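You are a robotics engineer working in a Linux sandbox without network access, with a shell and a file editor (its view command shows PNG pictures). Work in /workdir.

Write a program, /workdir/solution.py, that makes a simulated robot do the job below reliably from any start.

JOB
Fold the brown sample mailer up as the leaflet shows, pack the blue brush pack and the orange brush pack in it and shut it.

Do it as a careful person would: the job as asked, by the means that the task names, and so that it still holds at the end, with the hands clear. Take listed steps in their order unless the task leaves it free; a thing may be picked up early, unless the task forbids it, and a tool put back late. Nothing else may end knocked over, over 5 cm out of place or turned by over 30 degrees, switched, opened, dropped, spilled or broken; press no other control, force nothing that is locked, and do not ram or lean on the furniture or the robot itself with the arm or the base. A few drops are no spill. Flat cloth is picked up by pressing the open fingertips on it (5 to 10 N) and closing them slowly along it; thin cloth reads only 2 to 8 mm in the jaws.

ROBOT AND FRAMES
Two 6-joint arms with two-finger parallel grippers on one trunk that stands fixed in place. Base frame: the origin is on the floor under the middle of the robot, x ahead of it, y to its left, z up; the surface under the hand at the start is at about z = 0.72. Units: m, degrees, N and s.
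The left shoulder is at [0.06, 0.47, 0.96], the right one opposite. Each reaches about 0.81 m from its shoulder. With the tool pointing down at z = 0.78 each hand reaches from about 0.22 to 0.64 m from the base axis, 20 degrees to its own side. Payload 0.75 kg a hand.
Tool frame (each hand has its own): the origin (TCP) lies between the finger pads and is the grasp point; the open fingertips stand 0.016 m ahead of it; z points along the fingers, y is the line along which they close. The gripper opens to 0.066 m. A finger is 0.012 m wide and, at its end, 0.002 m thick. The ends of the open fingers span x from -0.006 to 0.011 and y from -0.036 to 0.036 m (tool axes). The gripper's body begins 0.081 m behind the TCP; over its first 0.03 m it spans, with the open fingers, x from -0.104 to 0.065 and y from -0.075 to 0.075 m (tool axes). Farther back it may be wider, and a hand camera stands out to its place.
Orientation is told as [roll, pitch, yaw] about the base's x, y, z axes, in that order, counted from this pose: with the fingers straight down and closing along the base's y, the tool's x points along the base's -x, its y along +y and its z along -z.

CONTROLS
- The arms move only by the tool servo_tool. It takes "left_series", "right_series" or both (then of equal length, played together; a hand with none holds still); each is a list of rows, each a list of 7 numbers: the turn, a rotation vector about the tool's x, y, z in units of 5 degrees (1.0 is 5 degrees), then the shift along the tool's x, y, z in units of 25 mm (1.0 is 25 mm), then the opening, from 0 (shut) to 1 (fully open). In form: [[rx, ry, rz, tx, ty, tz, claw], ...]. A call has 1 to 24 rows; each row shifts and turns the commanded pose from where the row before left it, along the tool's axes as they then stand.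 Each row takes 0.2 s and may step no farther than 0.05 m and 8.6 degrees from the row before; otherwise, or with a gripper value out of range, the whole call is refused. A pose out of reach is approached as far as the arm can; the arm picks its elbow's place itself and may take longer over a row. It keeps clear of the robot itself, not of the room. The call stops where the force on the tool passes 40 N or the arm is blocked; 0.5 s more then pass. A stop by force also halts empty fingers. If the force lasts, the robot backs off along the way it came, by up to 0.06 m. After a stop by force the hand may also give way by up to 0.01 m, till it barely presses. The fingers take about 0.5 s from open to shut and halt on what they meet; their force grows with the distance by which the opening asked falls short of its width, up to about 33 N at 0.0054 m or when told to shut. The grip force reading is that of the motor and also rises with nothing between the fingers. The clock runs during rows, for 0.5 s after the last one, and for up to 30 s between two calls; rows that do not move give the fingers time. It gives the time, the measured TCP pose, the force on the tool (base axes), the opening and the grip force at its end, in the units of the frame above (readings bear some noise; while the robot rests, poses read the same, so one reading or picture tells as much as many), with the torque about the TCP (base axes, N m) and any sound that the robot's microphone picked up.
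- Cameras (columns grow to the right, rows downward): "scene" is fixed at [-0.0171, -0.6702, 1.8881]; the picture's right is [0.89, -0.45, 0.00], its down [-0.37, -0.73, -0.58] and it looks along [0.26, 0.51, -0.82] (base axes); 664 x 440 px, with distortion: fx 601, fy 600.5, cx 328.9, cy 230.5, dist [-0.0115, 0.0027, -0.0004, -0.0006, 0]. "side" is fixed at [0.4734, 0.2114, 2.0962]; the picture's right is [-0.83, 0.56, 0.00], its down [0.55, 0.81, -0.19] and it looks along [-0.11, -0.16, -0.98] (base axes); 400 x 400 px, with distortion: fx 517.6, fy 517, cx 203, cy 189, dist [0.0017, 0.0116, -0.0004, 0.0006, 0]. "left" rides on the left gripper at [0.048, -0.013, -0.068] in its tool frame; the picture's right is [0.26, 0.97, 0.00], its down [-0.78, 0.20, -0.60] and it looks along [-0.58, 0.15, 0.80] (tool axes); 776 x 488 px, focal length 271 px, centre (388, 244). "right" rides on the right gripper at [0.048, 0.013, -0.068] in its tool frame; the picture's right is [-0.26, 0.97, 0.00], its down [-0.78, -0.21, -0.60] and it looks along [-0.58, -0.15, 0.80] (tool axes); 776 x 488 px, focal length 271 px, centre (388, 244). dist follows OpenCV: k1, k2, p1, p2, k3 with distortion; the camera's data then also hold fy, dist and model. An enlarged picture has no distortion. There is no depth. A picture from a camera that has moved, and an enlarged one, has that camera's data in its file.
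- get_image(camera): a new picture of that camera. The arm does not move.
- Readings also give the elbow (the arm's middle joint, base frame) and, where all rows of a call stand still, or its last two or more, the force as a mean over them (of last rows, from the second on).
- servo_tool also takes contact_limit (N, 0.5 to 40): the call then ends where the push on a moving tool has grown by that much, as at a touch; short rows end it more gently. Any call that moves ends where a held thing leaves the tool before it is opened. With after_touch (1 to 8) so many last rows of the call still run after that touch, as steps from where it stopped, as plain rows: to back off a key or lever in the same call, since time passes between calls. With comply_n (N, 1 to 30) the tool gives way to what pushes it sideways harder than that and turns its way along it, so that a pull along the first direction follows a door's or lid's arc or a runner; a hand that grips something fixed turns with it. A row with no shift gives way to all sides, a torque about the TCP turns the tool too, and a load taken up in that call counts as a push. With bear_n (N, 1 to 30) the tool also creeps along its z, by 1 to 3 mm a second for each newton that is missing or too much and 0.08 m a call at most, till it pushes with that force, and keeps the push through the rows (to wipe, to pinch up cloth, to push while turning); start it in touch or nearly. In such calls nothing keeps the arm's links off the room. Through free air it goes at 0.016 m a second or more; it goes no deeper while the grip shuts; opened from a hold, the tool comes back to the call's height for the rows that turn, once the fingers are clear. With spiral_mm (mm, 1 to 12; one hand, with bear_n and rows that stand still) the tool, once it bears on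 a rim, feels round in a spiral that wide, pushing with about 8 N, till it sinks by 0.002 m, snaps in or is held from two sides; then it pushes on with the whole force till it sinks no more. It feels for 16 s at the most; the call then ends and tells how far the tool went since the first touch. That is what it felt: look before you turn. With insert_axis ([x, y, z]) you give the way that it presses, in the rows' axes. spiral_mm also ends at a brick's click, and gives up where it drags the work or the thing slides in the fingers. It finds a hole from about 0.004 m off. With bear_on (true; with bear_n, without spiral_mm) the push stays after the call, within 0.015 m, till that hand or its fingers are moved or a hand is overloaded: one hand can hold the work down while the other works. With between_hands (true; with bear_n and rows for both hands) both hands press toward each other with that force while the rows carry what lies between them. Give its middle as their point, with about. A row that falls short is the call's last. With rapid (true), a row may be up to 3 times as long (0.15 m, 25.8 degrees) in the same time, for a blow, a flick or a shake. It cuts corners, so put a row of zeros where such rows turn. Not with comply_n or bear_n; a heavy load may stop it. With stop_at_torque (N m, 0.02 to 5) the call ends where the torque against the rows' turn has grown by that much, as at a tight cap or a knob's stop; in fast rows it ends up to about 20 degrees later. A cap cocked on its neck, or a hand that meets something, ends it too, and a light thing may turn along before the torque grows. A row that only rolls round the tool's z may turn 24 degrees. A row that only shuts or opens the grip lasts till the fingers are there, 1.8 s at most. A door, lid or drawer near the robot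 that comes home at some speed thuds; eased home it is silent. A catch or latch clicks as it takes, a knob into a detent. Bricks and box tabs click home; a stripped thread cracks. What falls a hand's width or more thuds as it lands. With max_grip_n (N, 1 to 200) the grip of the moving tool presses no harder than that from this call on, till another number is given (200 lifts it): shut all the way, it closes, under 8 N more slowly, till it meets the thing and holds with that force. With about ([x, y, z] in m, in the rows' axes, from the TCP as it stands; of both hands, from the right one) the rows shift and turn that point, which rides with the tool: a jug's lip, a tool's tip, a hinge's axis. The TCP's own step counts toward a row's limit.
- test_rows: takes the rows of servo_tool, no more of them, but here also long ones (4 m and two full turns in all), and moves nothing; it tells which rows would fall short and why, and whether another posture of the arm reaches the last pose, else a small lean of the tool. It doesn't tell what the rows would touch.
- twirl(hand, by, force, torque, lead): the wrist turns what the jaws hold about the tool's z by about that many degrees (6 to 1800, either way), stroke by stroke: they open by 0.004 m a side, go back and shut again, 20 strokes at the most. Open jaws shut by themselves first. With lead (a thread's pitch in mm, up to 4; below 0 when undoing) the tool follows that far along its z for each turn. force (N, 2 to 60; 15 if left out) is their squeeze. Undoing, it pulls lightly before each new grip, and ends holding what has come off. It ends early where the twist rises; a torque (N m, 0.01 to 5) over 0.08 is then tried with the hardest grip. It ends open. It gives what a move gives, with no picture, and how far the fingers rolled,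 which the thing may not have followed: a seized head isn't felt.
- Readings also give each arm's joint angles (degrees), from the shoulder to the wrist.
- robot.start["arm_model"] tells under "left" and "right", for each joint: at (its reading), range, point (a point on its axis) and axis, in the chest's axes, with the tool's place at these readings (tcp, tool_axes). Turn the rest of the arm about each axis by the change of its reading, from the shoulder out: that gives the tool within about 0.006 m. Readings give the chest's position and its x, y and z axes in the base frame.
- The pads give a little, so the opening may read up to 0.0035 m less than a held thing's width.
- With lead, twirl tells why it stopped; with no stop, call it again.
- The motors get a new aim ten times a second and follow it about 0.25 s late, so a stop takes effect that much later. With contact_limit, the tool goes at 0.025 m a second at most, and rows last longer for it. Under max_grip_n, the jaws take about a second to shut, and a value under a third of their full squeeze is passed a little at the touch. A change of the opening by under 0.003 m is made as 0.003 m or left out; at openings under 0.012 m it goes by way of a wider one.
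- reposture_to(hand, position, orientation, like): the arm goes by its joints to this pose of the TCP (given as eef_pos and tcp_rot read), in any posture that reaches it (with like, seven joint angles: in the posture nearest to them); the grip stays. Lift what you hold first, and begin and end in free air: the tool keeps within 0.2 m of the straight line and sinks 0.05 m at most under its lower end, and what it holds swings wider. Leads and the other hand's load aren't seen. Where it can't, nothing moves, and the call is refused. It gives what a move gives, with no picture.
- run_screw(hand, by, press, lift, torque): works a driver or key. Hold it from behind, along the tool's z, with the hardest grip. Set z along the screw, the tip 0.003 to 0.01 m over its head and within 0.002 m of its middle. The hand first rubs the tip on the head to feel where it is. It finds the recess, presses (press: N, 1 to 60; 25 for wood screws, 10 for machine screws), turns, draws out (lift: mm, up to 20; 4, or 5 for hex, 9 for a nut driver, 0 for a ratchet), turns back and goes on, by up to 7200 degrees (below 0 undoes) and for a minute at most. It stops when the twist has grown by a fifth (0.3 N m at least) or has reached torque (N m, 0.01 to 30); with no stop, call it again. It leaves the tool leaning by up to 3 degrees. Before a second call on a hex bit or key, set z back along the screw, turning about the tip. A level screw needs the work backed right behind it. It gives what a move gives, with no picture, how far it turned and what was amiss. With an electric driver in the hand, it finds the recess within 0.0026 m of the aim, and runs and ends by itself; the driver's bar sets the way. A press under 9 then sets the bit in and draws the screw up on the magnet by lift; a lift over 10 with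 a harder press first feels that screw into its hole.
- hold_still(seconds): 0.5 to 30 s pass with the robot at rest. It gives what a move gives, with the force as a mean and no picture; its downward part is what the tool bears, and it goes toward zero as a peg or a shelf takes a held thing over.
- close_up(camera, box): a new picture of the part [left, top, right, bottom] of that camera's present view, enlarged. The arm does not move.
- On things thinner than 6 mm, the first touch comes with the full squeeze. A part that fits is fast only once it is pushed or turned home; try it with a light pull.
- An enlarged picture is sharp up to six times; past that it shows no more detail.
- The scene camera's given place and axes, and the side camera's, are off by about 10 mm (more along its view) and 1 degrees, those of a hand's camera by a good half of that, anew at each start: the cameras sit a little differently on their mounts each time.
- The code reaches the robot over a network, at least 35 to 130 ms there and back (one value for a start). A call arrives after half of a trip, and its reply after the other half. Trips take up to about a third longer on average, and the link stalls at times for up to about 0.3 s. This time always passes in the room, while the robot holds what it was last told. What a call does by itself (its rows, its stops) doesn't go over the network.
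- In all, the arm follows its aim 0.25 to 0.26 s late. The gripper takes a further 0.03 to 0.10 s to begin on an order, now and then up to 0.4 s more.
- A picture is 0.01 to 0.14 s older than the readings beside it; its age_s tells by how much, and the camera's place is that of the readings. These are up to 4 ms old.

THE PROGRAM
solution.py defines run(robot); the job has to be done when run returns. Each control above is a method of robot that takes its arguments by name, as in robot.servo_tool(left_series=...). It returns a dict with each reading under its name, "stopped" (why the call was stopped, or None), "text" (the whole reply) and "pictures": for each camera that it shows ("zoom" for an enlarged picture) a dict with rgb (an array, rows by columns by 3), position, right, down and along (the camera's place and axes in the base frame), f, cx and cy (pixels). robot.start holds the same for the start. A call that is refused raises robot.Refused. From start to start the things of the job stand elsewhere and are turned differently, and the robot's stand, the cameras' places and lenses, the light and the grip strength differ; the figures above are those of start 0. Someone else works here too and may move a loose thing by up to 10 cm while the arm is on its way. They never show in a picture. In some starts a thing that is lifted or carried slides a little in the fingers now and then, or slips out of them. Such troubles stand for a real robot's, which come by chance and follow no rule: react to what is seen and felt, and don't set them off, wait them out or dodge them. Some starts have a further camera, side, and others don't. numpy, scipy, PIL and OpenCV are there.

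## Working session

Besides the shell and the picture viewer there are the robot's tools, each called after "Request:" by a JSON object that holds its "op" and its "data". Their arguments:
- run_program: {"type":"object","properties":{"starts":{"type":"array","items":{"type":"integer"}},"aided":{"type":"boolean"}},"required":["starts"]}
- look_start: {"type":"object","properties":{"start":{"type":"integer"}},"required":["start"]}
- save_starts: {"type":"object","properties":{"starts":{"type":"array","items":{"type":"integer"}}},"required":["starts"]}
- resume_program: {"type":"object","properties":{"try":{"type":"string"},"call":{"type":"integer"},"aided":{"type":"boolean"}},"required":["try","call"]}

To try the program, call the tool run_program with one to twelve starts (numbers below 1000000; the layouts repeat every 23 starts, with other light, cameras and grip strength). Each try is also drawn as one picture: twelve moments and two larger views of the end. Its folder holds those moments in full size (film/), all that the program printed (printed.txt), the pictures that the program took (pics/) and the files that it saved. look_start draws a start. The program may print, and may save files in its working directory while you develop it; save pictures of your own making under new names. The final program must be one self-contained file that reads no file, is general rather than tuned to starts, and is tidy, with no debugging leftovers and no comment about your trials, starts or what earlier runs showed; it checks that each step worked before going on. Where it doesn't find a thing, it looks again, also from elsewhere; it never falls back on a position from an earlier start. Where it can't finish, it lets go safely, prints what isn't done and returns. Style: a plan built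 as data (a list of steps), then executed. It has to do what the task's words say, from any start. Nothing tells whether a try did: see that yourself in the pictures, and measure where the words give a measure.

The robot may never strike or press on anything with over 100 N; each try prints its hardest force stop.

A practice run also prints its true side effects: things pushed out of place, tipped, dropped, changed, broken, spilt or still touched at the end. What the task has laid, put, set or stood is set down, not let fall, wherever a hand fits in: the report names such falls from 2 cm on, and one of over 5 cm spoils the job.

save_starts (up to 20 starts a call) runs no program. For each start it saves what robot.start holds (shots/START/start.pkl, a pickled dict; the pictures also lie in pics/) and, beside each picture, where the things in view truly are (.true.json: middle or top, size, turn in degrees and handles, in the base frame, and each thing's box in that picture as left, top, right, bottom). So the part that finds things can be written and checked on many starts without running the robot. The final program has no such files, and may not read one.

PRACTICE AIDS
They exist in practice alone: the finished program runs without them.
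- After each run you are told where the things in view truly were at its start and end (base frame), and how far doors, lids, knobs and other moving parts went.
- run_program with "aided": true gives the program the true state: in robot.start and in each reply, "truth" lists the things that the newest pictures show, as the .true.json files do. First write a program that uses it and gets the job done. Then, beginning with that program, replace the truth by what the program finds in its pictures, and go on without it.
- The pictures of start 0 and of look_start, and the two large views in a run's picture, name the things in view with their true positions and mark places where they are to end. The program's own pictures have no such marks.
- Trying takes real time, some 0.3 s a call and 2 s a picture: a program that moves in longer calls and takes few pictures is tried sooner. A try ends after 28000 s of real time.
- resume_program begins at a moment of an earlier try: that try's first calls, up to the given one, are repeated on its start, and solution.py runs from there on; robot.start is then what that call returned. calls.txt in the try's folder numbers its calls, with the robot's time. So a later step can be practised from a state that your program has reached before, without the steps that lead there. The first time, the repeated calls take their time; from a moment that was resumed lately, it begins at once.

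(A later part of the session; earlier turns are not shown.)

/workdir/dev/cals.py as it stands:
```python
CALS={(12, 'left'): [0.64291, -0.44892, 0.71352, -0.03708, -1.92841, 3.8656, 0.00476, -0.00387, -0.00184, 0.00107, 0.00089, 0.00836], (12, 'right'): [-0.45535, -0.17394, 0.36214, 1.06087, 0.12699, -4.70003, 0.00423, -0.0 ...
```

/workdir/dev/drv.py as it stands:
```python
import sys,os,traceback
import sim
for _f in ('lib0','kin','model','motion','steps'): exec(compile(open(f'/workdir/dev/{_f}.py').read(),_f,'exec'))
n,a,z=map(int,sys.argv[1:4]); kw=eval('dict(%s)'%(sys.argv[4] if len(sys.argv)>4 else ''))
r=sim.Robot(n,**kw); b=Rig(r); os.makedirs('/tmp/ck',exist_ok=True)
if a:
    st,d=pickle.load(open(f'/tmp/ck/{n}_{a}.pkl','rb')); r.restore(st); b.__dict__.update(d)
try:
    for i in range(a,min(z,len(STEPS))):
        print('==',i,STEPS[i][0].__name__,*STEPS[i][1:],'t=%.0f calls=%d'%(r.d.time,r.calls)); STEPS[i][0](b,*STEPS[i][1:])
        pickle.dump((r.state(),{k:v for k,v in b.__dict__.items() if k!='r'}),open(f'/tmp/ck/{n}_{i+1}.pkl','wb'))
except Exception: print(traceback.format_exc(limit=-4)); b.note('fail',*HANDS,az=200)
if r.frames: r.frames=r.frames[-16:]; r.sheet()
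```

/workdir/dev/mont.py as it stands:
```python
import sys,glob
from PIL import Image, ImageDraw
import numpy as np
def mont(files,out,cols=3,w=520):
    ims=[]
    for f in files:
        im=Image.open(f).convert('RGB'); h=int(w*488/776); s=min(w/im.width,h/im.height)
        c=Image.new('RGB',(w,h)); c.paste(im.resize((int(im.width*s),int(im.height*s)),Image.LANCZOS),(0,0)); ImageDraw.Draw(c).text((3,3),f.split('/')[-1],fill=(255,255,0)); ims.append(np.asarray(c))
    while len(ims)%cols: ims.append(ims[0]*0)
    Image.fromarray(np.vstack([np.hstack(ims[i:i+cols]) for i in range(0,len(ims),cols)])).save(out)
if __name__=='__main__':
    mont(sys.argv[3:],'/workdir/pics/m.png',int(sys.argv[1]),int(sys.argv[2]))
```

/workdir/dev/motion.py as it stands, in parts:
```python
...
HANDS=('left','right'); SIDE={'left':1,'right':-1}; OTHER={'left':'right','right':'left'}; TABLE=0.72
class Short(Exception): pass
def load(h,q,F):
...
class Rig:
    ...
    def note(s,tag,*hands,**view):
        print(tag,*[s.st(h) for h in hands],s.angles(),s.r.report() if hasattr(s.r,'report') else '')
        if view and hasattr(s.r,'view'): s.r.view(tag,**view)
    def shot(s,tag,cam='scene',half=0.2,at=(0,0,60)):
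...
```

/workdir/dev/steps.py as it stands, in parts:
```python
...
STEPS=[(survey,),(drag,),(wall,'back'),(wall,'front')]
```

```bash
cd /workdir/dev; cat > e20.py <<'E'
def run(robot):
    b=Rig(robot)
    for h in HANDS: b.arm[h].cal=np.array(CALS[12,h]); b.arm[h].goal=b.arm[h].pose
    try:
        for st in STEPS[:3]:
            print('==',st[0].__name__,*st[1:],b.last['clock']); st[0](b,*st[1:]); b.shot(st[0].__name__,half=0.3)
    except Exception as e:
        import traceback; print(traceback.format_exc(limit=-3)); b.note('fail',*HANDS)
E
./mk.sh lib0.py kin.py model.py cals.py motion.py steps.py e20.py; time python3 drv.py 12 0 3
```

```text
== 0 survey t=0 calls=1
== 1 drag t=2 calls=3
pressed l[ 24 197   3] F[0 0 5] w0 r[  24 -195    3] F[0 0 7] w0  |m [0 0] 0 t0 R.tipp>innerR:4 R.tipm>innerR:4 L.tipp>innerL:3 L.tipm>innerL:3
dragged [ 0.345   0.145  -0.1745] l[ 21 196   3] F[-3 -1 10] w0 r[  28 -197    3] F[ 2 -1  7] w0 topL=-1 |m [-1 -5] 2 t0 L.tipp>innerL:10 L.tipm>innerL:10 R.tipp>innerR:8 R.tipm>innerR:8
== 2 wall back t=19 calls=11
low l[ 80 109   7] F[0 0 0] w66 topR=-1 innerR=1 |m [0 0] 0 t0 L.tipp>innerL:4 L.tipm>innerL:4 R.tipp>innerR:6 R.tipm>innerR:6
bite l[ 83 117   6] F[1 8 0] w40  |m [1 0] -0 t0 R.tipp>innerR:8 R.tipm>innerR:9 L.tipp>bearL:8
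pried l[80 81 53] F[0 0 0] w0 bearL=40 |m [3 0] -1 t0 L.tipp>bearL:17 R.tipp>innerR:8 R.tipm>innerR:9 L.tipm>bearL:3
let go l[80 81 53] F[0 0 0] w66  |m [3 0] -1 t0 R.tipp>innerR:8 R.tipm>innerR:9
before l[ 97 135  34] F[0 0 0] w66  |m [0 0] 0 t0 R.tipp>innerR:8 R.tipm>innerR:9
ear gripped l[ 98 102  14] F[1 3 0] w2 bearL=46 |m [1 0] -0 t0 R.tipp>innerR:9 R.tipm>innerR:9 L.tipp>bearL:39 L.tipm>bearL:37
roll 30 l[ 87 105  32] F[ 4 12  2] w1 back=29 lid=-2 bearL=38 topL=-0 |m [1 3] -0 t0 L.tipp>bearL:45 L.tipm>bearL:46 R.tipp>innerR:9 R.tipm>innerR:10 L.finp>bearL:1
roll 60 l[ 73 110  44] F[ -3 -12   0] w1 back=59 bearL=22 |m [3 4] -1 t0 L.tipp>bearL:52 L.finp>bearL:13 L.tipm>bearL:50 R.tipp>innerR:10 R.tipm>innerR:11 L.finm>bearL:12
roll 90 l[ 52 110  47] F[-6 -7  0] w1 back=89 lid=0 bearL=1 |m [0 4] 0 t0 L.tipp>bearL:42 L.finp>bearL:15 L.tipm>bearL:39 L.finm>bearL:19 R.tipp>innerR:14 R.tipm>innerR:15
roll 104 l[ 43 108  47] F[2 1 1] w0 back=104 |m [2 4] -0 t0 L.tipp>bearL:44 L.finp>bearL:14 L.tipm>bearL:51 L.finm>bearL:18 R.tipp>innerR:11 R.tipm>innerR:12
rest l[ 71 105  45] F[0 0 0] w40 back=59 lid=-1 bearL=11 |m [1 4] 0 t0 L.tipp>bearL:54 L.finp>bearL:23 L.tipm>bearL:51 L.finm>bearL:24 R.tipp>innerR:11 R.tipm>innerR:12
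wall gripped l[78 81 50] F[1 1 0] w2 bearL=-0 |m [-1  0] 0 t0 R.tipp>innerR:11 R.tipm>innerR:12 L.tipp>back:13 L.tipm>back:12 L.tipm>lid:3 L.tipm>wingL:13 L.tipp>bearL:13 L.tipm>bearL:14 L.tipp>lid:3 L.tipp>wingL:13
roll 95 l[46 81 56] F[-2  1  6] w2 back=94 lid=0 |m [-1  0] 0 t0 L.tipp>back:17 L.tipm>back:17 L.tipp>lid:4 L.tipm>lid:4 L.tipp>wingL:16 L.tipm>wingL:18 L.tipp>bearL:9 L.tipm>bearL:12 R.tipp>innerR:11 R.tipm>innerR:12
roll 120 l[24 81 49] F[-3  2  6] w2 back=120 |m [0 0] 0 t0 L.tipp>back:22 L.tipm>back:21 L.tipp>lid:5 L.tipm>lid:6 L.tipp>wingL:15 L.tipm>wingL:15 L.tipp>bearL:8 L.tipm>bearL:10 R.tipp>innerR:11 R.tipm>innerR:12
open l[ 5 85 39] F[2 0 5] w50 back=118 lid=2 bearL=3 |m [0 0] 0 t0 L.tipp>back:4 L.tipp>lid:2 L.tipp>bearL:1 R.tipp>innerR:11 R.tipm>innerR:12 L.tipp>wingL:0
push l[ 1 85 25] F[ 1  0 10] w50 back=131 bearL=1 |m [0 0] 0 t0 L.tipp>back:7 R.tipp>innerR:11 R.tipm>innerR:12
held l[ 0 84 25] F[ 1 -1  8] w50 back=133 lid=4 |m [0 0] 0 t0 L.tipp>back:7 R.tipp>innerR:11 R.tipm>innerR:12
off l[42 84 55] F[0 0 0] w50 back=80 lid=2 bearL=11 |m [-13  -2] 4 t0 L.tipp>back:6 R.tipp>innerR:11 R.tipm>innerR:12 L.tipp>wingL:0
done l[ 58 156 176] F[0 0 0] w50  |m [-13  -2] 4 t0 R.tipp>innerR:10 R.tipm>innerR:11
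real	0m24.473s
user	0m24.278s
sys	0m0.098s
```

Request:
{"op": "run_program", "data": {"starts": [12], "aided": true}}

```text
start 12: the program crashed; ended at 14 s after 10 calls; force stops 0; side effects: mailer right inner is still touched; mailer left inner is still touched; picture: runs/030_start12/film.png
truly, at the start (base frame, m): brown sample mailer middle [0.359, 0.101, 0.721], turned -59.0 degrees; blue brush pack middle [0.473, -0.228, 0.733], turned -70.0 degrees; brown sample mailer inside top [0.362, 0.103, 0.723], turned -59.0 degrees; orange brush pack middle [0.398, -0.256, 0.733], turned -70.0 degrees; black sample tray middle [0.435, -0.242, 0.724], turned -160.0 degrees; brown sample mailer front wall middle [0.288, 0.058, 0.721], turned to 0.0 degrees (shut 90.0, open 0.0); brown sample mailer left outer wall middle [0.295, 0.208, 0.721], turned to -0.0 degrees (shut 90.0, open 0.0); brown sample mailer back wall middle [0.43, 0.143, 0.721], turned to -0.0 degrees (shut 90.0, open 0.0); brown sample mailer left front ear middle [0.231, 0.155, 0.721], turned to -0.0 degrees (shut 90.0, open 0.0); brown sample mailer left back ear middle [0.371, 0.239, 0.721], turned to 0.0 degrees (shut 90.0, open 0.0); brown sample mailer left wall top middle [0.277, 0.238, 0.721], turned to -0.0 degrees (shut 90.0, open 0.0); brown sample mailer right outer wall middle [0.423, -0.007, 0.721], turned to -0.0 degrees (shut 90.0, open 0.0); brown sample mailer right front ear middle [0.347, -0.038, 0.721], turned to -0.0 degrees (shut 90.0, open 0.0); brown sample mailer left inner wall middle [0.259, 0.267, 0.721], turned to -0.0 degrees (shut 90.0, open 0.0); brown sample mailer right back ear middle [0.487, 0.046, 0.721], turned to 0.0 degrees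 (shut 90.0, open 0.0); brown sample mailer right inner wall middle [0.459, -0.066, 0.721], turned to -0.0 degrees (shut 90.0, open 0.0)
truly, at the end (base frame, m): brown sample mailer middle [0.359, 0.1, 0.722], turned -59.0 degrees; blue brush pack middle [0.473, -0.228, 0.733], turned -70.0 degrees; brown sample mailer inside top [0.362, 0.102, 0.723], turned -59.0 degrees; orange brush pack middle [0.398, -0.256, 0.733], turned -70.0 degrees; brown sample mailer left inner wall middle [0.259, 0.267, 0.721], turned to 0.0 degrees (shut 90.0, open 0.0); brown sample mailer right inner wall middle [0.459, -0.066, 0.721], turned to 0.1 degrees (shut 90.0, open 0.0); brown sample mailer left wall top middle [0.277, 0.238, 0.721], turned to -0.0 degrees (shut 90.0, open 0.0); brown sample mailer right wall top middle [0.441, -0.037, 0.721], turned to -0.0 degrees (shut 90.0, open 0.0); brown sample mailer left outer wall middle [0.295, 0.208, 0.722], turned to -0.0 degrees (shut 90.0, open 0.0); brown sample mailer right outer wall middle [0.423, -0.007, 0.722], turned to -0.0 degrees (shut 90.0, open 0.0); brown sample mailer right back ear middle [0.487, 0.046, 0.722], turned to -0.0 degrees (shut 90.0, open 0.0); brown sample mailer left back ear middle [0.371, 0.239, 0.722], turned to 0.0 degrees (shut 90.0, open 0.0); brown sample mailer left front ear middle [0.231, 0.155, 0.722], turned to -0.0 degrees (shut 90.0, open 0.0); brown sample mailer right front ear middle [0.347, -0.038, 0.722], turned to -0.0 degrees (shut 90.0, open 0.0); brown sample mailer right lid wing middle [0.554, 0.095, 0.722], turned to -0.0 degrees (shut 90.0, open 0.0); brown sample mailer left lid wing middle [0.446, 0.275, 0.721], turned to 0.0 degrees (shut 90.0, open 0.0)
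truly, parts that move: brown sample mailer front wall turns from 90 (shut) to 0 (open) degrees: 0 at the start, 0 to 0 on the way, 0 at the end; brown sample mailer left outer wall turns from 90 (shut) to 0 (open) degrees: -0 at the start, -0 to -0 on the way, -0 at the end; brown sample mailer back wall turns from 90 (shut) to 0 (open) degrees: -0 at the start, -0 to -0 on the way, -0 at the end; brown sample mailer left front ear turns from 90 (shut) to 0 (open) degrees: -0 at the start, -0 to -0 on the way, -0 at the end; brown sample mailer left back ear turns from 90 (shut) to 0 (open) degrees: 0 at the start, 0 to 0 on the way, 0 at the end; brown sample mailer left wall top turns from 90 (shut) to 0 (open) degrees: -0 at the start, -0 to -0 on the way, -0 at the end; brown sample mailer right outer wall turns from 90 (shut) to 0 (open) degrees: -0 at the start, -0 to -0 on the way, -0 at the end; brown sample mailer right front ear turns from 90 (shut) to 0 (open) degrees: -0 at the start, -0 to -0 on the way, -0 at the end
== survey 0.0
== drag 2.8
Traceback (most recent call last):
  File "solution.py", line 257, in note
    print(tag,*[s.st(h) for h in hands],s.angles(),s.r.report() if hasattr(s.r,'report') else '')
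                                                   ~~~~~~~~~~^^
Refused: no such method

Traceback (most recent call last):
  File "solution.py", line 377, in run
    print('==',st[0].__name__,*st[1:],b.last['clock']); st[0](b,*st[1:]); b.shot(st[0].__name__,half=0.3)
                                                        ~~~~~^^^^^^^^^^^
  File "solution.py", line 325, in drag
    hold(b,7,**{h:leaning(b,h,P,10) for h,P in spots.items()}); b.note('pressed',*HANDS)
                                                                ~~~~~~^^^^^^^^^^^^^^^^^^
  File "solution.py", line 257, in note
    print(tag,*[s.st(h) for h in hands],s.angles(),s.r.report() if hasattr(s.r,'report') else '')
                                                   ~~~~~~~~~~^^
Refused: no such method

During handling of the above exception, another exception occurred:

Traceback (most recent call last):
  File "solution.py", line 379, in run
    import traceback; print(traceback.format_exc(limit=-3)); b.note('fail',*HANDS)
                                                             ~~~~~~^^^^^^^^^^^^^^^
  File "solution.py", line 257, in note
    print(tag,*[s.st(h) for h in hands],s.angles(),s.r.report() if hasattr(s.r,'report') else '')
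                                                   ~~~~~~~~~~^^
Refused: no such method
```

```bash
cd /workdir; cat dev/last.sh; cat runs/030_start12/printed.txt; ls runs/030_start12
```

```text
#!/bin/bash
ls -d /workdir/runs/* | sort -V | tail -1
== survey 0.0
== drag 2.8
Traceback (most recent call last):
  File "solution.py", line 257, in note
    print(tag,*[s.st(h) for h in hands],s.angles(),s.r.report() if hasattr(s.r,'report') else '')
                                                   ~~~~~~~~~~^^
Refused: no such method

Traceback (most recent call last):
  File "solution.py", line 377, in run
    print('==',st[0].__name__,*st[1:],b.last['clock']); st[0](b,*st[1:]); b.shot(st[0].__name__,half=0.3)
                                                        ~~~~~^^^^^^^^^^^
  File "solution.py", line 325, in drag
    hold(b,7,**{h:leaning(b,h,P,10) for h,P in spots.items()}); b.note('pressed',*HANDS)
                                                                ~~~~~~^^^^^^^^^^^^^^^^^^
  File "solution.py", line 257, in note
    print(tag,*[s.st(h) for h in hands],s.angles(),s.r.report() if hasattr(s.r,'report') else '')
                                                   ~~~~~~~~~~^^
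Refused: no such method

During handling of the above exception, another exception occurred:

Traceback (most recent call last):
  File "solution.py", line 379, in run
    import traceback; print(traceback.format_exc(limit=-3)); b.note('fail',*HANDS)
                                                             ~~~~~~^^^^^^^^^^^^^^^
  File "solution.py", line 257, in note
    print(tag,*[s.st(h) for h in hands],s.angles(),s.r.report() if hasattr(s.r,'report') else '')
                                                   ~~~~~~~~~~^^
Refused: no such method
calls.txt
film
film.png
pics
printed.txt
solution.py
```

```bash
cd /workdir/dev; sed -i "s/hasattr(s.r,'report')/OFFLINE/; s/hasattr(s.r,'view')/OFFLINE/g" motion.py; sed -i "s/^class Short/OFFLINE=False\nclass Short/" motion.py; sed -i "s/^n,a,z=map/OFFLINE=True\nn,a,z=map/" drv.py; grep -n OFFLINE motion.py drv.py | cut -c1-120; ./mk.sh lib0.py kin.py model.py cals.py motion.py steps.py e20.py
```

```text
motion.py:6:OFFLINE=False
motion.py:113:        print(tag,*[s.st(h) for h in hands],s.angles(),s.r.report() if OFFLINE else '')
motion.py:114:        if view and OFFLINE: s.r.view(tag,**view)
motion.py:116:        if OFFLINE: return
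drv.py:4:OFFLINE=True
```

Request:
{"op": "run_program", "data": {"starts": [12], "aided": true}}

```text
start 12: the program ran to its end; ended at 123 s after 47 calls; force stops 0; side effects: mailer right inner is still touched; picture: runs/031_start12/film.png
truly, at the start (base frame, m): brown sample mailer middle [0.359, 0.101, 0.721], turned -59.0 degrees; blue brush pack middle [0.473, -0.228, 0.733], turned -70.0 degrees; brown sample mailer inside top [0.362, 0.103, 0.723], turned -59.0 degrees; orange brush pack middle [0.398, -0.256, 0.733], turned -70.0 degrees; black sample tray middle [0.435, -0.242, 0.724], turned -160.0 degrees; brown sample mailer front wall middle [0.288, 0.058, 0.721], turned to 0.0 degrees (shut 90.0, open 0.0); brown sample mailer left outer wall middle [0.295, 0.208, 0.721], turned to -0.0 degrees (shut 90.0, open 0.0); brown sample mailer back wall middle [0.43, 0.143, 0.721], turned to -0.0 degrees (shut 90.0, open 0.0); brown sample mailer left front ear middle [0.231, 0.155, 0.721], turned to -0.0 degrees (shut 90.0, open 0.0); brown sample mailer left back ear middle [0.371, 0.239, 0.721], turned to 0.0 degrees (shut 90.0, open 0.0); brown sample mailer left wall top middle [0.277, 0.238, 0.721], turned to -0.0 degrees (shut 90.0, open 0.0); brown sample mailer right outer wall middle [0.423, -0.007, 0.721], turned to -0.0 degrees (shut 90.0, open 0.0); brown sample mailer right front ear middle [0.347, -0.038, 0.721], turned to -0.0 degrees (shut 90.0, open 0.0); brown sample mailer left inner wall middle [0.259, 0.267, 0.721], turned to -0.0 degrees (shut 90.0, open 0.0); brown sample mailer right back ear middle [0.487, 0.046, 0.721], turned to 0.0 degrees (shut 90.0, open 0.0); brown sample mailer right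 inner wall middle [0.459, -0.066, 0.721], turned to -0.0 degrees (shut 90.0, open 0.0)
truly, at the end (base frame, m): brown sample mailer middle [0.338, 0.136, 0.722], turned -88.0 degrees; blue brush pack middle [0.473, -0.228, 0.733], turned -70.0 degrees; brown sample mailer inside top [0.342, 0.136, 0.723], turned -88.0 degrees; orange brush pack middle [0.398, -0.256, 0.733], turned -70.0 degrees; brown sample mailer right inner wall middle [0.344, -0.058, 0.721], turned to 0.3 degrees (shut 90.0, open 0.0); brown sample mailer right wall top middle [0.343, -0.024, 0.721], turned to -0.3 degrees (shut 90.0, open 0.0); brown sample mailer right outer wall middle [0.342, 0.011, 0.722], turned to -0.0 degrees (shut 90.0, open 0.0); brown sample mailer left lid wing middle [0.416, 0.244, 0.83], turned to 1.5 degrees (shut 90.0, open 0.0); brown sample mailer right back ear middle [0.401, 0.025, 0.75], turned to 0.2 degrees (shut 90.0, open 0.0); brown sample mailer right front ear middle [0.26, 0.021, 0.722], turned to 0.6 degrees (shut 90.0, open 0.0); brown sample mailer right lid wing middle [0.424, 0.034, 0.83], turned to 0.3 degrees (shut 90.0, open 0.0); brown sample mailer left back ear middle [0.392, 0.25, 0.751], turned to 6.6 degrees (shut 90.0, open 0.0); brown sample mailer tuck flap middle [0.441, 0.139, 0.905], turned to -0.9 degrees (shut 90.0, open 0.0); black sample tray middle [0.435, -0.242, 0.724], turned -160.0 degrees; brown sample mailer lid middle [0.42, 0.139, 0.83], turned to 0.9 degrees (shut 90.0, open 0.0); brown sample mailer left wall top middle [0.333, 0.296, 0.722], turned to 0.7 degrees (shut 90.0, open 0.0)
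truly, parts that move: brown sample mailer front wall turns from 90 (shut) to 0 (open) degrees: 0 at the start, 0 to 0.1 on the way, 0.1 at the end; brown sample mailer left outer wall turns from 90 (shut) to 0 (open) degrees: -0 at the start, -0.3 to 1 on the way, 0 at the end; brown sample mailer back wall turns from 90 (shut) to 0 (open) degrees: -0 at the start, -0 to 129.7 on the way, 73.7 at the end; brown sample mailer left front ear turns from 90 (shut) to 0 (open) degrees: -0 at the start, -0 to 0.8 on the way, 0.8 at the end; brown sample mailer left back ear turns from 90 (shut) to 0 (open) degrees: 0 at the start, -1.7 to 43 on the way, 6.6 at the end; brown sample mailer left wall top turns from 90 (shut) to 0 (open) degrees: -0 at the start, -0.1 to 0.7 on the way, 0.7 at the end; brown sample mailer right outer wall turns from 90 (shut) to 0 (open) degrees: -0 at the start, -2.1 to 0.4 on the way, -0 at the end; brown sample mailer right front ear turns from 90 (shut) to 0 (open) degrees: -0 at the start, -0 to 0.6 on the way, 0.6 at the end
== survey 0.0
== drag 2.8
pressed l[ 26 195   5] F[ 1 -3  5] w0 r[  26 -195    4] F[ 6  2 13] w0  |m [-1 -1] 0 t0 
dragged [ 0.345   0.145  -0.1745] l[ 21 195   5] F[-8 -1 13] w0 r[  29 -199    4] F[3 2 3] w0  |m [11 -6] 8 t0 
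== wall back 20.9
low l[ 81 110   8] F[-1  0  2] w66  |m [1 1] 1 t0 
bite l[ 84 118   5] F[1 5 1] w34  |m [2 0] 0 t0 
pried l[81 82 54] F[-1  0 -2] w1 bearL=4 |m [2 0] 0 t0 
let go l[81 81 55] F[ 1 -1 -2] w66  |m [2 0] 0 t0 
before l[ 97 135  35] F[-4  1  1] w66  |m [0 0] 0 t0 
ear gripped l[97 97 14] F[-5 -2  7] w2 bearL=43 |m [0 0] 0 t0 
roll 30 l[85 98 34] F[ 3 -6 -3] w2 back=27 bearL=36 |m [-2  0] 1 t0 
roll 60 l[ 70 100  47] F[ 1 -7  7] w2 back=56 bearL=20 |m [-2  0] 1 t0 
roll 90 l[ 50 102  52] F[-1 -6  0] w2 back=88 bearL=-1 |m [-2  0] 1 t0 
roll 104 l[ 39 102  51] F[-2 -4  5] w2 back=103 outerR=-1 |m [-1  0] 1 t0 
rest l[ 69 103  47] F[ 1  0 -2] w40 back=54 bearL=12 |m [-1  0] 0 t0 
wall gripped l[81 81 44] F[-4  3  6] w2 back=52 bearL=2 |m [0 0] 0 t0 
roll 95 l[48 80 55] F[ 3 -1 -3] w2 back=96 outerR=0 |m [2 0] 0 t0 
roll 120 l[28 81 48] F[1 2 2] w2 back=121 |m [1 0] 0 t0 
open l[ 3 85 39] F[1 0 0] w50 back=113 bearL=5 |m [-6  0] 2 t0 
push l[-1 85 23] F[0 2 8] w50 back=130 lid=1 bearL=1 |m [-6  0] 2 t0 
held l[-1 84 22] F[1 1 6] w50  |m [-6  0] 2 t0 
off l[40 84 54] F[-3 -1  1] w50 back=74 bearL=7 wingL=2 |m [-17  -2] 5 t0 
done l[ 58 157 176] F[1 0 0] w50  |m [-17  -2] 5 t0
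```

```bash
cd /workdir; ls $(dev/last.sh)
```

```text
calls.txt
film
film.png
pics
printed.txt
solution.py
v01_survey.jpg
v02_drag.jpg
v03_held.jpg
v04_wall.jpg
```

```bash
cd /workdir; python3 dev/mont.py 2 600 runs/031_start12/v0*.jpg; cat runs/031_start12/calls.txt | cut -c1-100 | head -60
```

```text
1 1.7 s reposture_to
2 2.8 s reposture_to
3 3.0 s close_up
4 6.5 s servo_tool
5 8.6 s servo_tool
6 10.0 s servo_tool
7 11.2 s servo_tool
8 12.5 s servo_tool
9 18.0 s servo_tool
10 19.0 s servo_tool
11 20.9 s servo_tool
12 21.0 s close_up
13 24.7 s servo_tool
14 26.7 s servo_tool
15 28.2 s servo_tool
16 29.4 s servo_tool
17 31.6 s servo_tool
18 33.3 s servo_tool
19 35.0 s servo_tool
20 41.0 s servo_tool
21 46.1 s servo_tool
22 47.8 s servo_tool
23 50.2 s servo_tool
24 52.6 s servo_tool
25 56.3 s reposture_to
26 59.0 s servo_tool
27 61.0 s servo_tool
28 65.9 s servo_tool
29 67.1 s servo_tool
30 69.7 s servo_tool
31 72.8 s servo_tool
32 76.0 s servo_tool
33 77.9 s servo_tool
34 83.5 s hold_still
35 87.6 s servo_tool
36 89.0 s servo_tool
37 91.8 s servo_tool
38 93.3 s servo_tool
39 96.7 s servo_tool
40 99.3 s servo_tool
41 103.0 s servo_tool
42 105.4 s servo_tool
43 115.1 s hold_still
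44 115.2 s close_up
45 119.2 s servo_tool
46 122.3 s servo_tool
47 122.5 s close_up
```

View /workdir/pics/m.png

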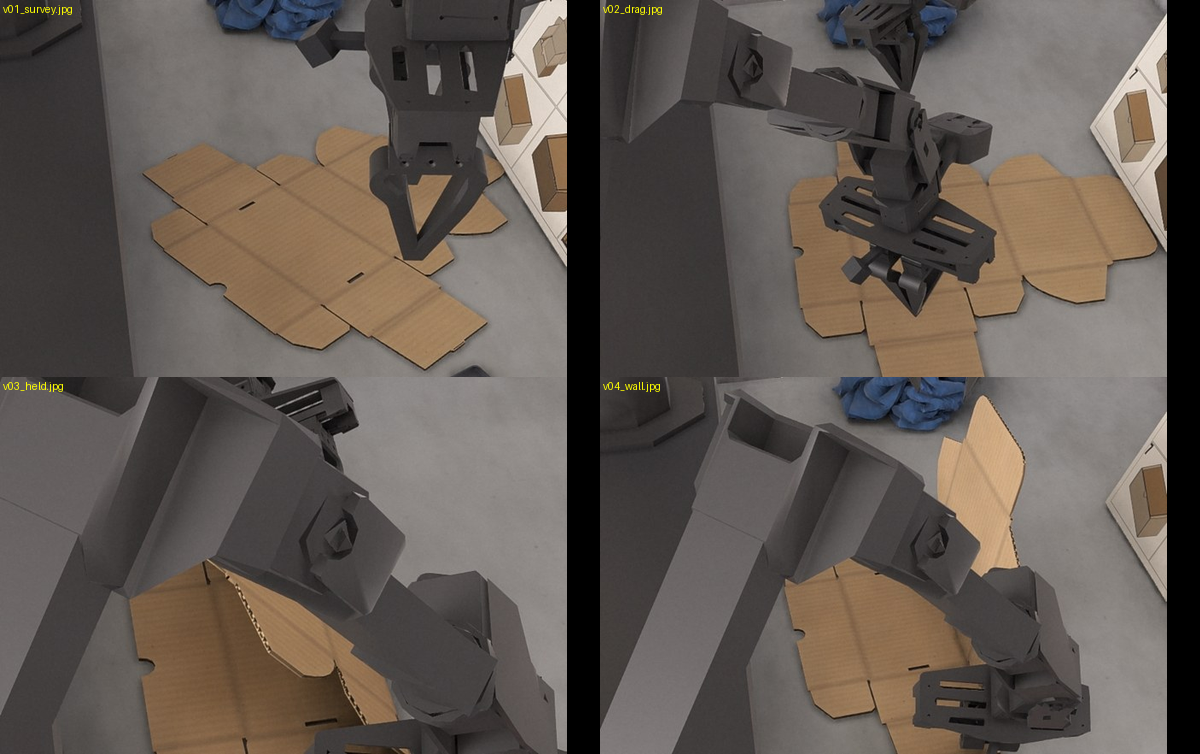

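```bash
cd /workdir; for i in 024 025 026 027 028 029; do echo "--- $i"; cut -c1-150 runs/${i}_start12/printed.txt | tail -22; done; cat dev/e13.py | cut -c1-220
```

```text
--- 024
l tip [ 24.8 163.7  66.4] F [ 1.  0. -2.] w 0.0 g 11 liw=26 lwt=-1 | m [-1 -3  1] 0 t0
liw=26 lwt=-1 | m [-1 -3  1] 0 t0
liw=26 lwt=-1 | m [-1 -3  1] 0 t0
  ! left hand out of reach, approached as far as the arm can: row 7 (row 7: the arm would meet the robot's body; short by 0.003 m and 2.0 degrees)
Traceback (most recent call last):
  File "solution.py", line 203, in run
    mv([b.tip((X,245,30),R2,0,1),b.tip((X,245,6),R2,0,1),b.tip((X,190,6),R2,0,1)],step=0.01); print(b.angles())
    ~~^^^^^^^^^^^^^^^^^^^^^^^^^^^^^^^^^^^^^^^^^^^^^^^^^^^^^^^^^^^^^^^^^^^^^^^^^^^^^^^^^^^^^^
  File "solution.py", line 195, in <lambda>
    mv=lambda w,**k:b.move(**{L:w},**k)
                    ~~~~~~^^^^^^^^^^^^^
  File "solution.py", line 140, in move
    s.send(orders,**kw)
    ~~~~~~^^^^^^^^^^^^^
  File "solution.py", line 125, in send
    if s.last['stopped'] or 'out of reach' in s.last['text']: raise Short(s.last['stopped'])
                                                              ^^^^^^^^^^^^^^^^^^^^^^^^^^^^^^
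<run_path>.Short: None
--- 025
  ! stopped in row 3 (left hand): the force on the tool passed its limit at 45 N (the readings are from after the stop); the commanded pose is now the
Traceback (most recent call last):
  File "solution.py", line 212, in run
    for a in (90,110,130,30,130,150,40,150,160,170): to(a)
                                                     ~~^^^
  File "solution.py", line 209, in to
    mv([b.tip(arc(x),Ra(x),0,1) for x in np.linspace(at,a,int(abs(a-at)/8)+2)[1:]],step=0.01); at=a; print(a,b.st(L,1),b.angles())
    ~~^^^^^^^^^^^^^^^^^^^^^^^^^^^^^^^^^^^^^^^^^^^^^^^^^^^^^^^^^^^^^^^^^^^^^^^^^^^^^^^^^^^^^^^
  File "solution.py", line 195, in <lambda>
    mv=lambda w,**k:b.move(**{L:w},**k)
                    ~~~~~~^^^^^^^^^^^^^
  File "solution.py", line 140, in move
    s.send(orders,**kw)
    ~~~~~~^^^^^^^^^^^^^
  File "solution.py", line 125, in send
    if s.last['stopped'] or 'out of reach' in s.last['text']: raise Short(s.last['stopped'])
                                                              ^^^^^^^^^^^^^^^^^^^^^^^^^^^^^^
<run_path>.Short: stopped in row 3 (left hand): the force on the tool passed its limit at 45 N (the readings are from after the stop); the commanded p
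--- 026
147 liw=22 low=9 lwt=31 | m [  2 -21   1] 3 t0
held 8 80.1
40 liw=21 low=4 lwt=27 | m [  3 -20   1] 3 t0
147 liw=22 low=9 lwt=31 | m [  3 -20   1] 3 t0
held 16 104.4
40 liw=21 low=4 lwt=28 | m [  2 -20   1] 3 t0
147 liw=22 low=9 lwt=31 | m [  2 -20   1] 3 t0
held 30 142.7
40 liw=21 low=5 lwt=28 | m [  2 -19   1] 3 t0
147 liw=22 low=9 lwt=31 | m [  2 -19   1] 3 t0
held 60 211.7
40 liw=22 low=5 lwt=28 | m [  1 -17   1] 3 t0
147 liw=22 low=9 lwt=31 | m [  1 -17   1] 3 t0
held 120 341.9
40 liw=22 low=6 lwt=28 | m [  1 -14   1] 3 t0
147 liw=22 low=9 lwt=31 | m [  0 -14   1] 3 t0
held 240 594.6
40 liw=22 low=6 lwt=30 | m [ -1 -13   1] 3 t0
liw=22 low=5 lwt=28 | m [ -1 -13   1] 3 t0
liw=22 low=5 lwt=28 | m [ -1 -13   1] 3 t0
liw=21 low=5 lwt=28 | m [ -1 -13   1] 3 t0
liw=21 low=5 lwt=28 | m [ -1 -12   1] 3 t0
--- 027
l tip [ 24.6 163.5  65.9] F [-0. -0. -2.] w 0.0 g 7 liw=27 lwt=-1 | m [-2 -3  1] 0 t0
liw=27 lwt=-1 | m [-2 -3  1] 0 t0
liw=27 lwt=-1 | m [-2 -3  1] 0 t0
liw=26 lwt=-1 | m [-1 -4  1] 1 t0
liw=119 low=14 lwt=12 | m [-1 -4  1] 1 t0
146 liw=63 low=5 lwt=1 | m [-1 -4  1] 1 t0
40 liw=60 low=4 lwt=1 | m [-1 -4  1] 1 t0
--- 028
146 liw=60 low=134 lwt=2 | m [  3 -23   1] 3 t0
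held 8 91.2
40 liw=60 low=81 lwt=2 | m [  3 -23   1] 3 t0
146 liw=60 low=133 lwt=2 | m [  3 -23   1] 3 t0
held 16 115.6
40 liw=60 low=81 lwt=2 | m [  2 -21   1] 3 t0
146 liw=60 low=133 lwt=2 | m [  2 -21   1] 3 t0
held 30 153.9
40 liw=60 low=82 lwt=2 | m [  2 -20   1] 3 t0
146 liw=59 low=135 lwt=2 | m [  2 -20   1] 3 t0
held 60 222.9
40 liw=59 low=83 lwt=2 | m [  1 -19   1] 3 t0
146 liw=59 low=138 lwt=2 | m [  1 -19   1] 3 t0
held 120 353.1
40 liw=59 low=84 lwt=2 | m [  1 -18   1] 3 t0
146 liw=59 low=135 lwt=2 | m [  1 -18   1] 3 t0
held 240 605.8
40 liw=59 low=84 lwt=2 | m [  1 -17   1] 3 t0
liw=59 low=84 lwt=2 | m [  0 -16   1] 3 t0
liw=59 low=84 lwt=2 | m [  0 -16   1] 3 t0
liw=59 low=84 lwt=2 | m [  0 -16   1] 3 t0
liw=59 low=84 lwt=2 | m [  0 -15   1] 3 t0
--- 029
l tip [ 2.3 -7.8  4.7] F [-0.  6. 14.] w 66.0 g 1  | m [-1 -1  1] 0 t0
l tip [ -3.9 -15.3   5.5] F [-2. -6.  9.] w 65.5 g 0  | m [-2 -9  1] 12 t0
l tip [ -0.8 -15.9   5.2] F [-2. -6.  9.] w 65.5 g 0  | m [  4 -11   1] 21 t0
l tip [  3.2 -15.8   5.1] F [ 0. -6.  9.] w 65.3 g 0  | m [ 10 -11   1] 32 t0
l tip [  6.  -14.    4.6] F [ 1. -6.  8.] w 65.3 g 0  | m [17 -9  1] 41 t0
Traceback (most recent call last):
  File "solution.py", line 201, in run
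    b.sync(L,*b.tip((-118,Y,120),Rl,1,-1)[:2]); b.sync(H,*b.tip((*hp,150),Rh,0)[:2])
                                                ~~~~~~^^^^^^^^^^^^^^^^^^^^^^^^^^^^^^
  File "solution.py", line 110, in sync
    a=s.arm[h]; q=a.joints(p,R); pc,Rc=fk(h,a.order(q,0))
                  ~~~~~~~~^^^^^
  File "solution.py", line 97, in joints
    if q is None: raise Short('out of reach')
                  ^^^^^^^^^^^^^^^^^^^^^^^^^^^
<run_path>.Short: out of reach
def run(robot):
    b=Rig(robot); b.mframe(); M0,c0=b.M,b.c
    for h in b.arm: b.arm[h].cal=np.array(CALS[12,h])
    L='left'; H='right'; mv=lambda w,**k:b.move(**{L:w},**k)
    R=b.O((0,0,-1),(0,1,0))
    b.sync(L,*b.tip((0,0,100),R,1)[:2]); mv([b.tip((0,0,5),R,1)],free=True)
    mv([(None,None)]*5,kw=dict(bear_n=8)); print(b.st(L),b.angles())
    for u in (0.25,0.5,0.75,1):
        b.M=ex([0,0,np.radians(-46*u)])@M0; b.c=c0+np.array([0,0.04,0])*u
        mv([b.tip((0,0,5),b.O((0,0,-1),(0,1,0)),1)],step=0.005,ang=2,kw=dict(bear_n=8)); print(b.st(L),b.angles())
    mv([b.tip((0,0,100),b.O((0,0,-1),(0,1,0)),1)]); b.mframe()
    Rh=b.O(tilt(90,40),(0,1,0)); Rl=b.O(tilt(0,10),(1,0,0)); Y=55; hp=(42,-50)
    b.sync(L,*b.tip((-118,Y,120),Rl,1,-1)[:2]); b.sync(H,*b.tip((*hp,150),Rh,0)[:2])
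    b.move(free=True,**{H:[b.tip((*hp,9),Rh,0)],L:[b.tip((-118,Y,6),Rl,1,-1)]}); b.settle('left','right')
    b.press(**{H:(0,0,-10)}); print(b.st(H),b.angles())
    mv([b.tip((-118,Y,1.2),Rl,1,-1)],step=0.002); print(b.st(L,-1))
    b.claw(L,0,max_grip_n=5); print(b.st(L,-1),b.angles())
    p=b.arm[L].goal[0]
    for a in np.radians([10,20,30,45]): mv([(p+b.M@[.062*(1-np.cos(a)),0,.062*np.sin(a)],None)],step=0.003); print(b.st(L,-1),b.angles())
    b.take(robot.hold_still(seconds=4)); b.claw(L,1,max_grip_n=200); print(b.angles())
    if b.T['front wall']['now']<10: return
    arc=lambda a,r:(-51.5-r*np.cos(np.radians(a)),Y,r*np.sin(np.radians(a)))
    mv([b.tip((-122,Y,45),Rl,1,-1),b.tip((-122,Y,7),Rl,1,-1),b.tip((-110,Y,7),Rl,1,-1)],step=0.01); print(b.angles())
    Rv=b.O((0,0,-1),(1,0,0))
    for a,r in ((25,55),(45,50),(70,48),(90,48),(120,48),(140,48),(120,48),(90,48),(140,48)):
        mv([b.tip(arc(a,r),Rl if a<80 else Rv,0.6 if a>50 else 1,-1)],step=0.005); print(a,b.st(L,-1),b.angles())
    b.take(robot.hold_still(seconds=8)); mv([b.tip(arc(a,48),Rv,0.6,-1) for a in (120,100,75)],step=0.01); b.shot('up')
    for a in (60,40,20,8):
        mv([b.tip(arc(x,48),Rv,0.6,1) for x in range(100,a-1,-4)],step=0.01); print('back to',b.angles())
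        mv([b.tip(arc(x,48),Rv,1,1) for x in range(a,101,4)],step=0.01); print('  rest',b.angles())
```

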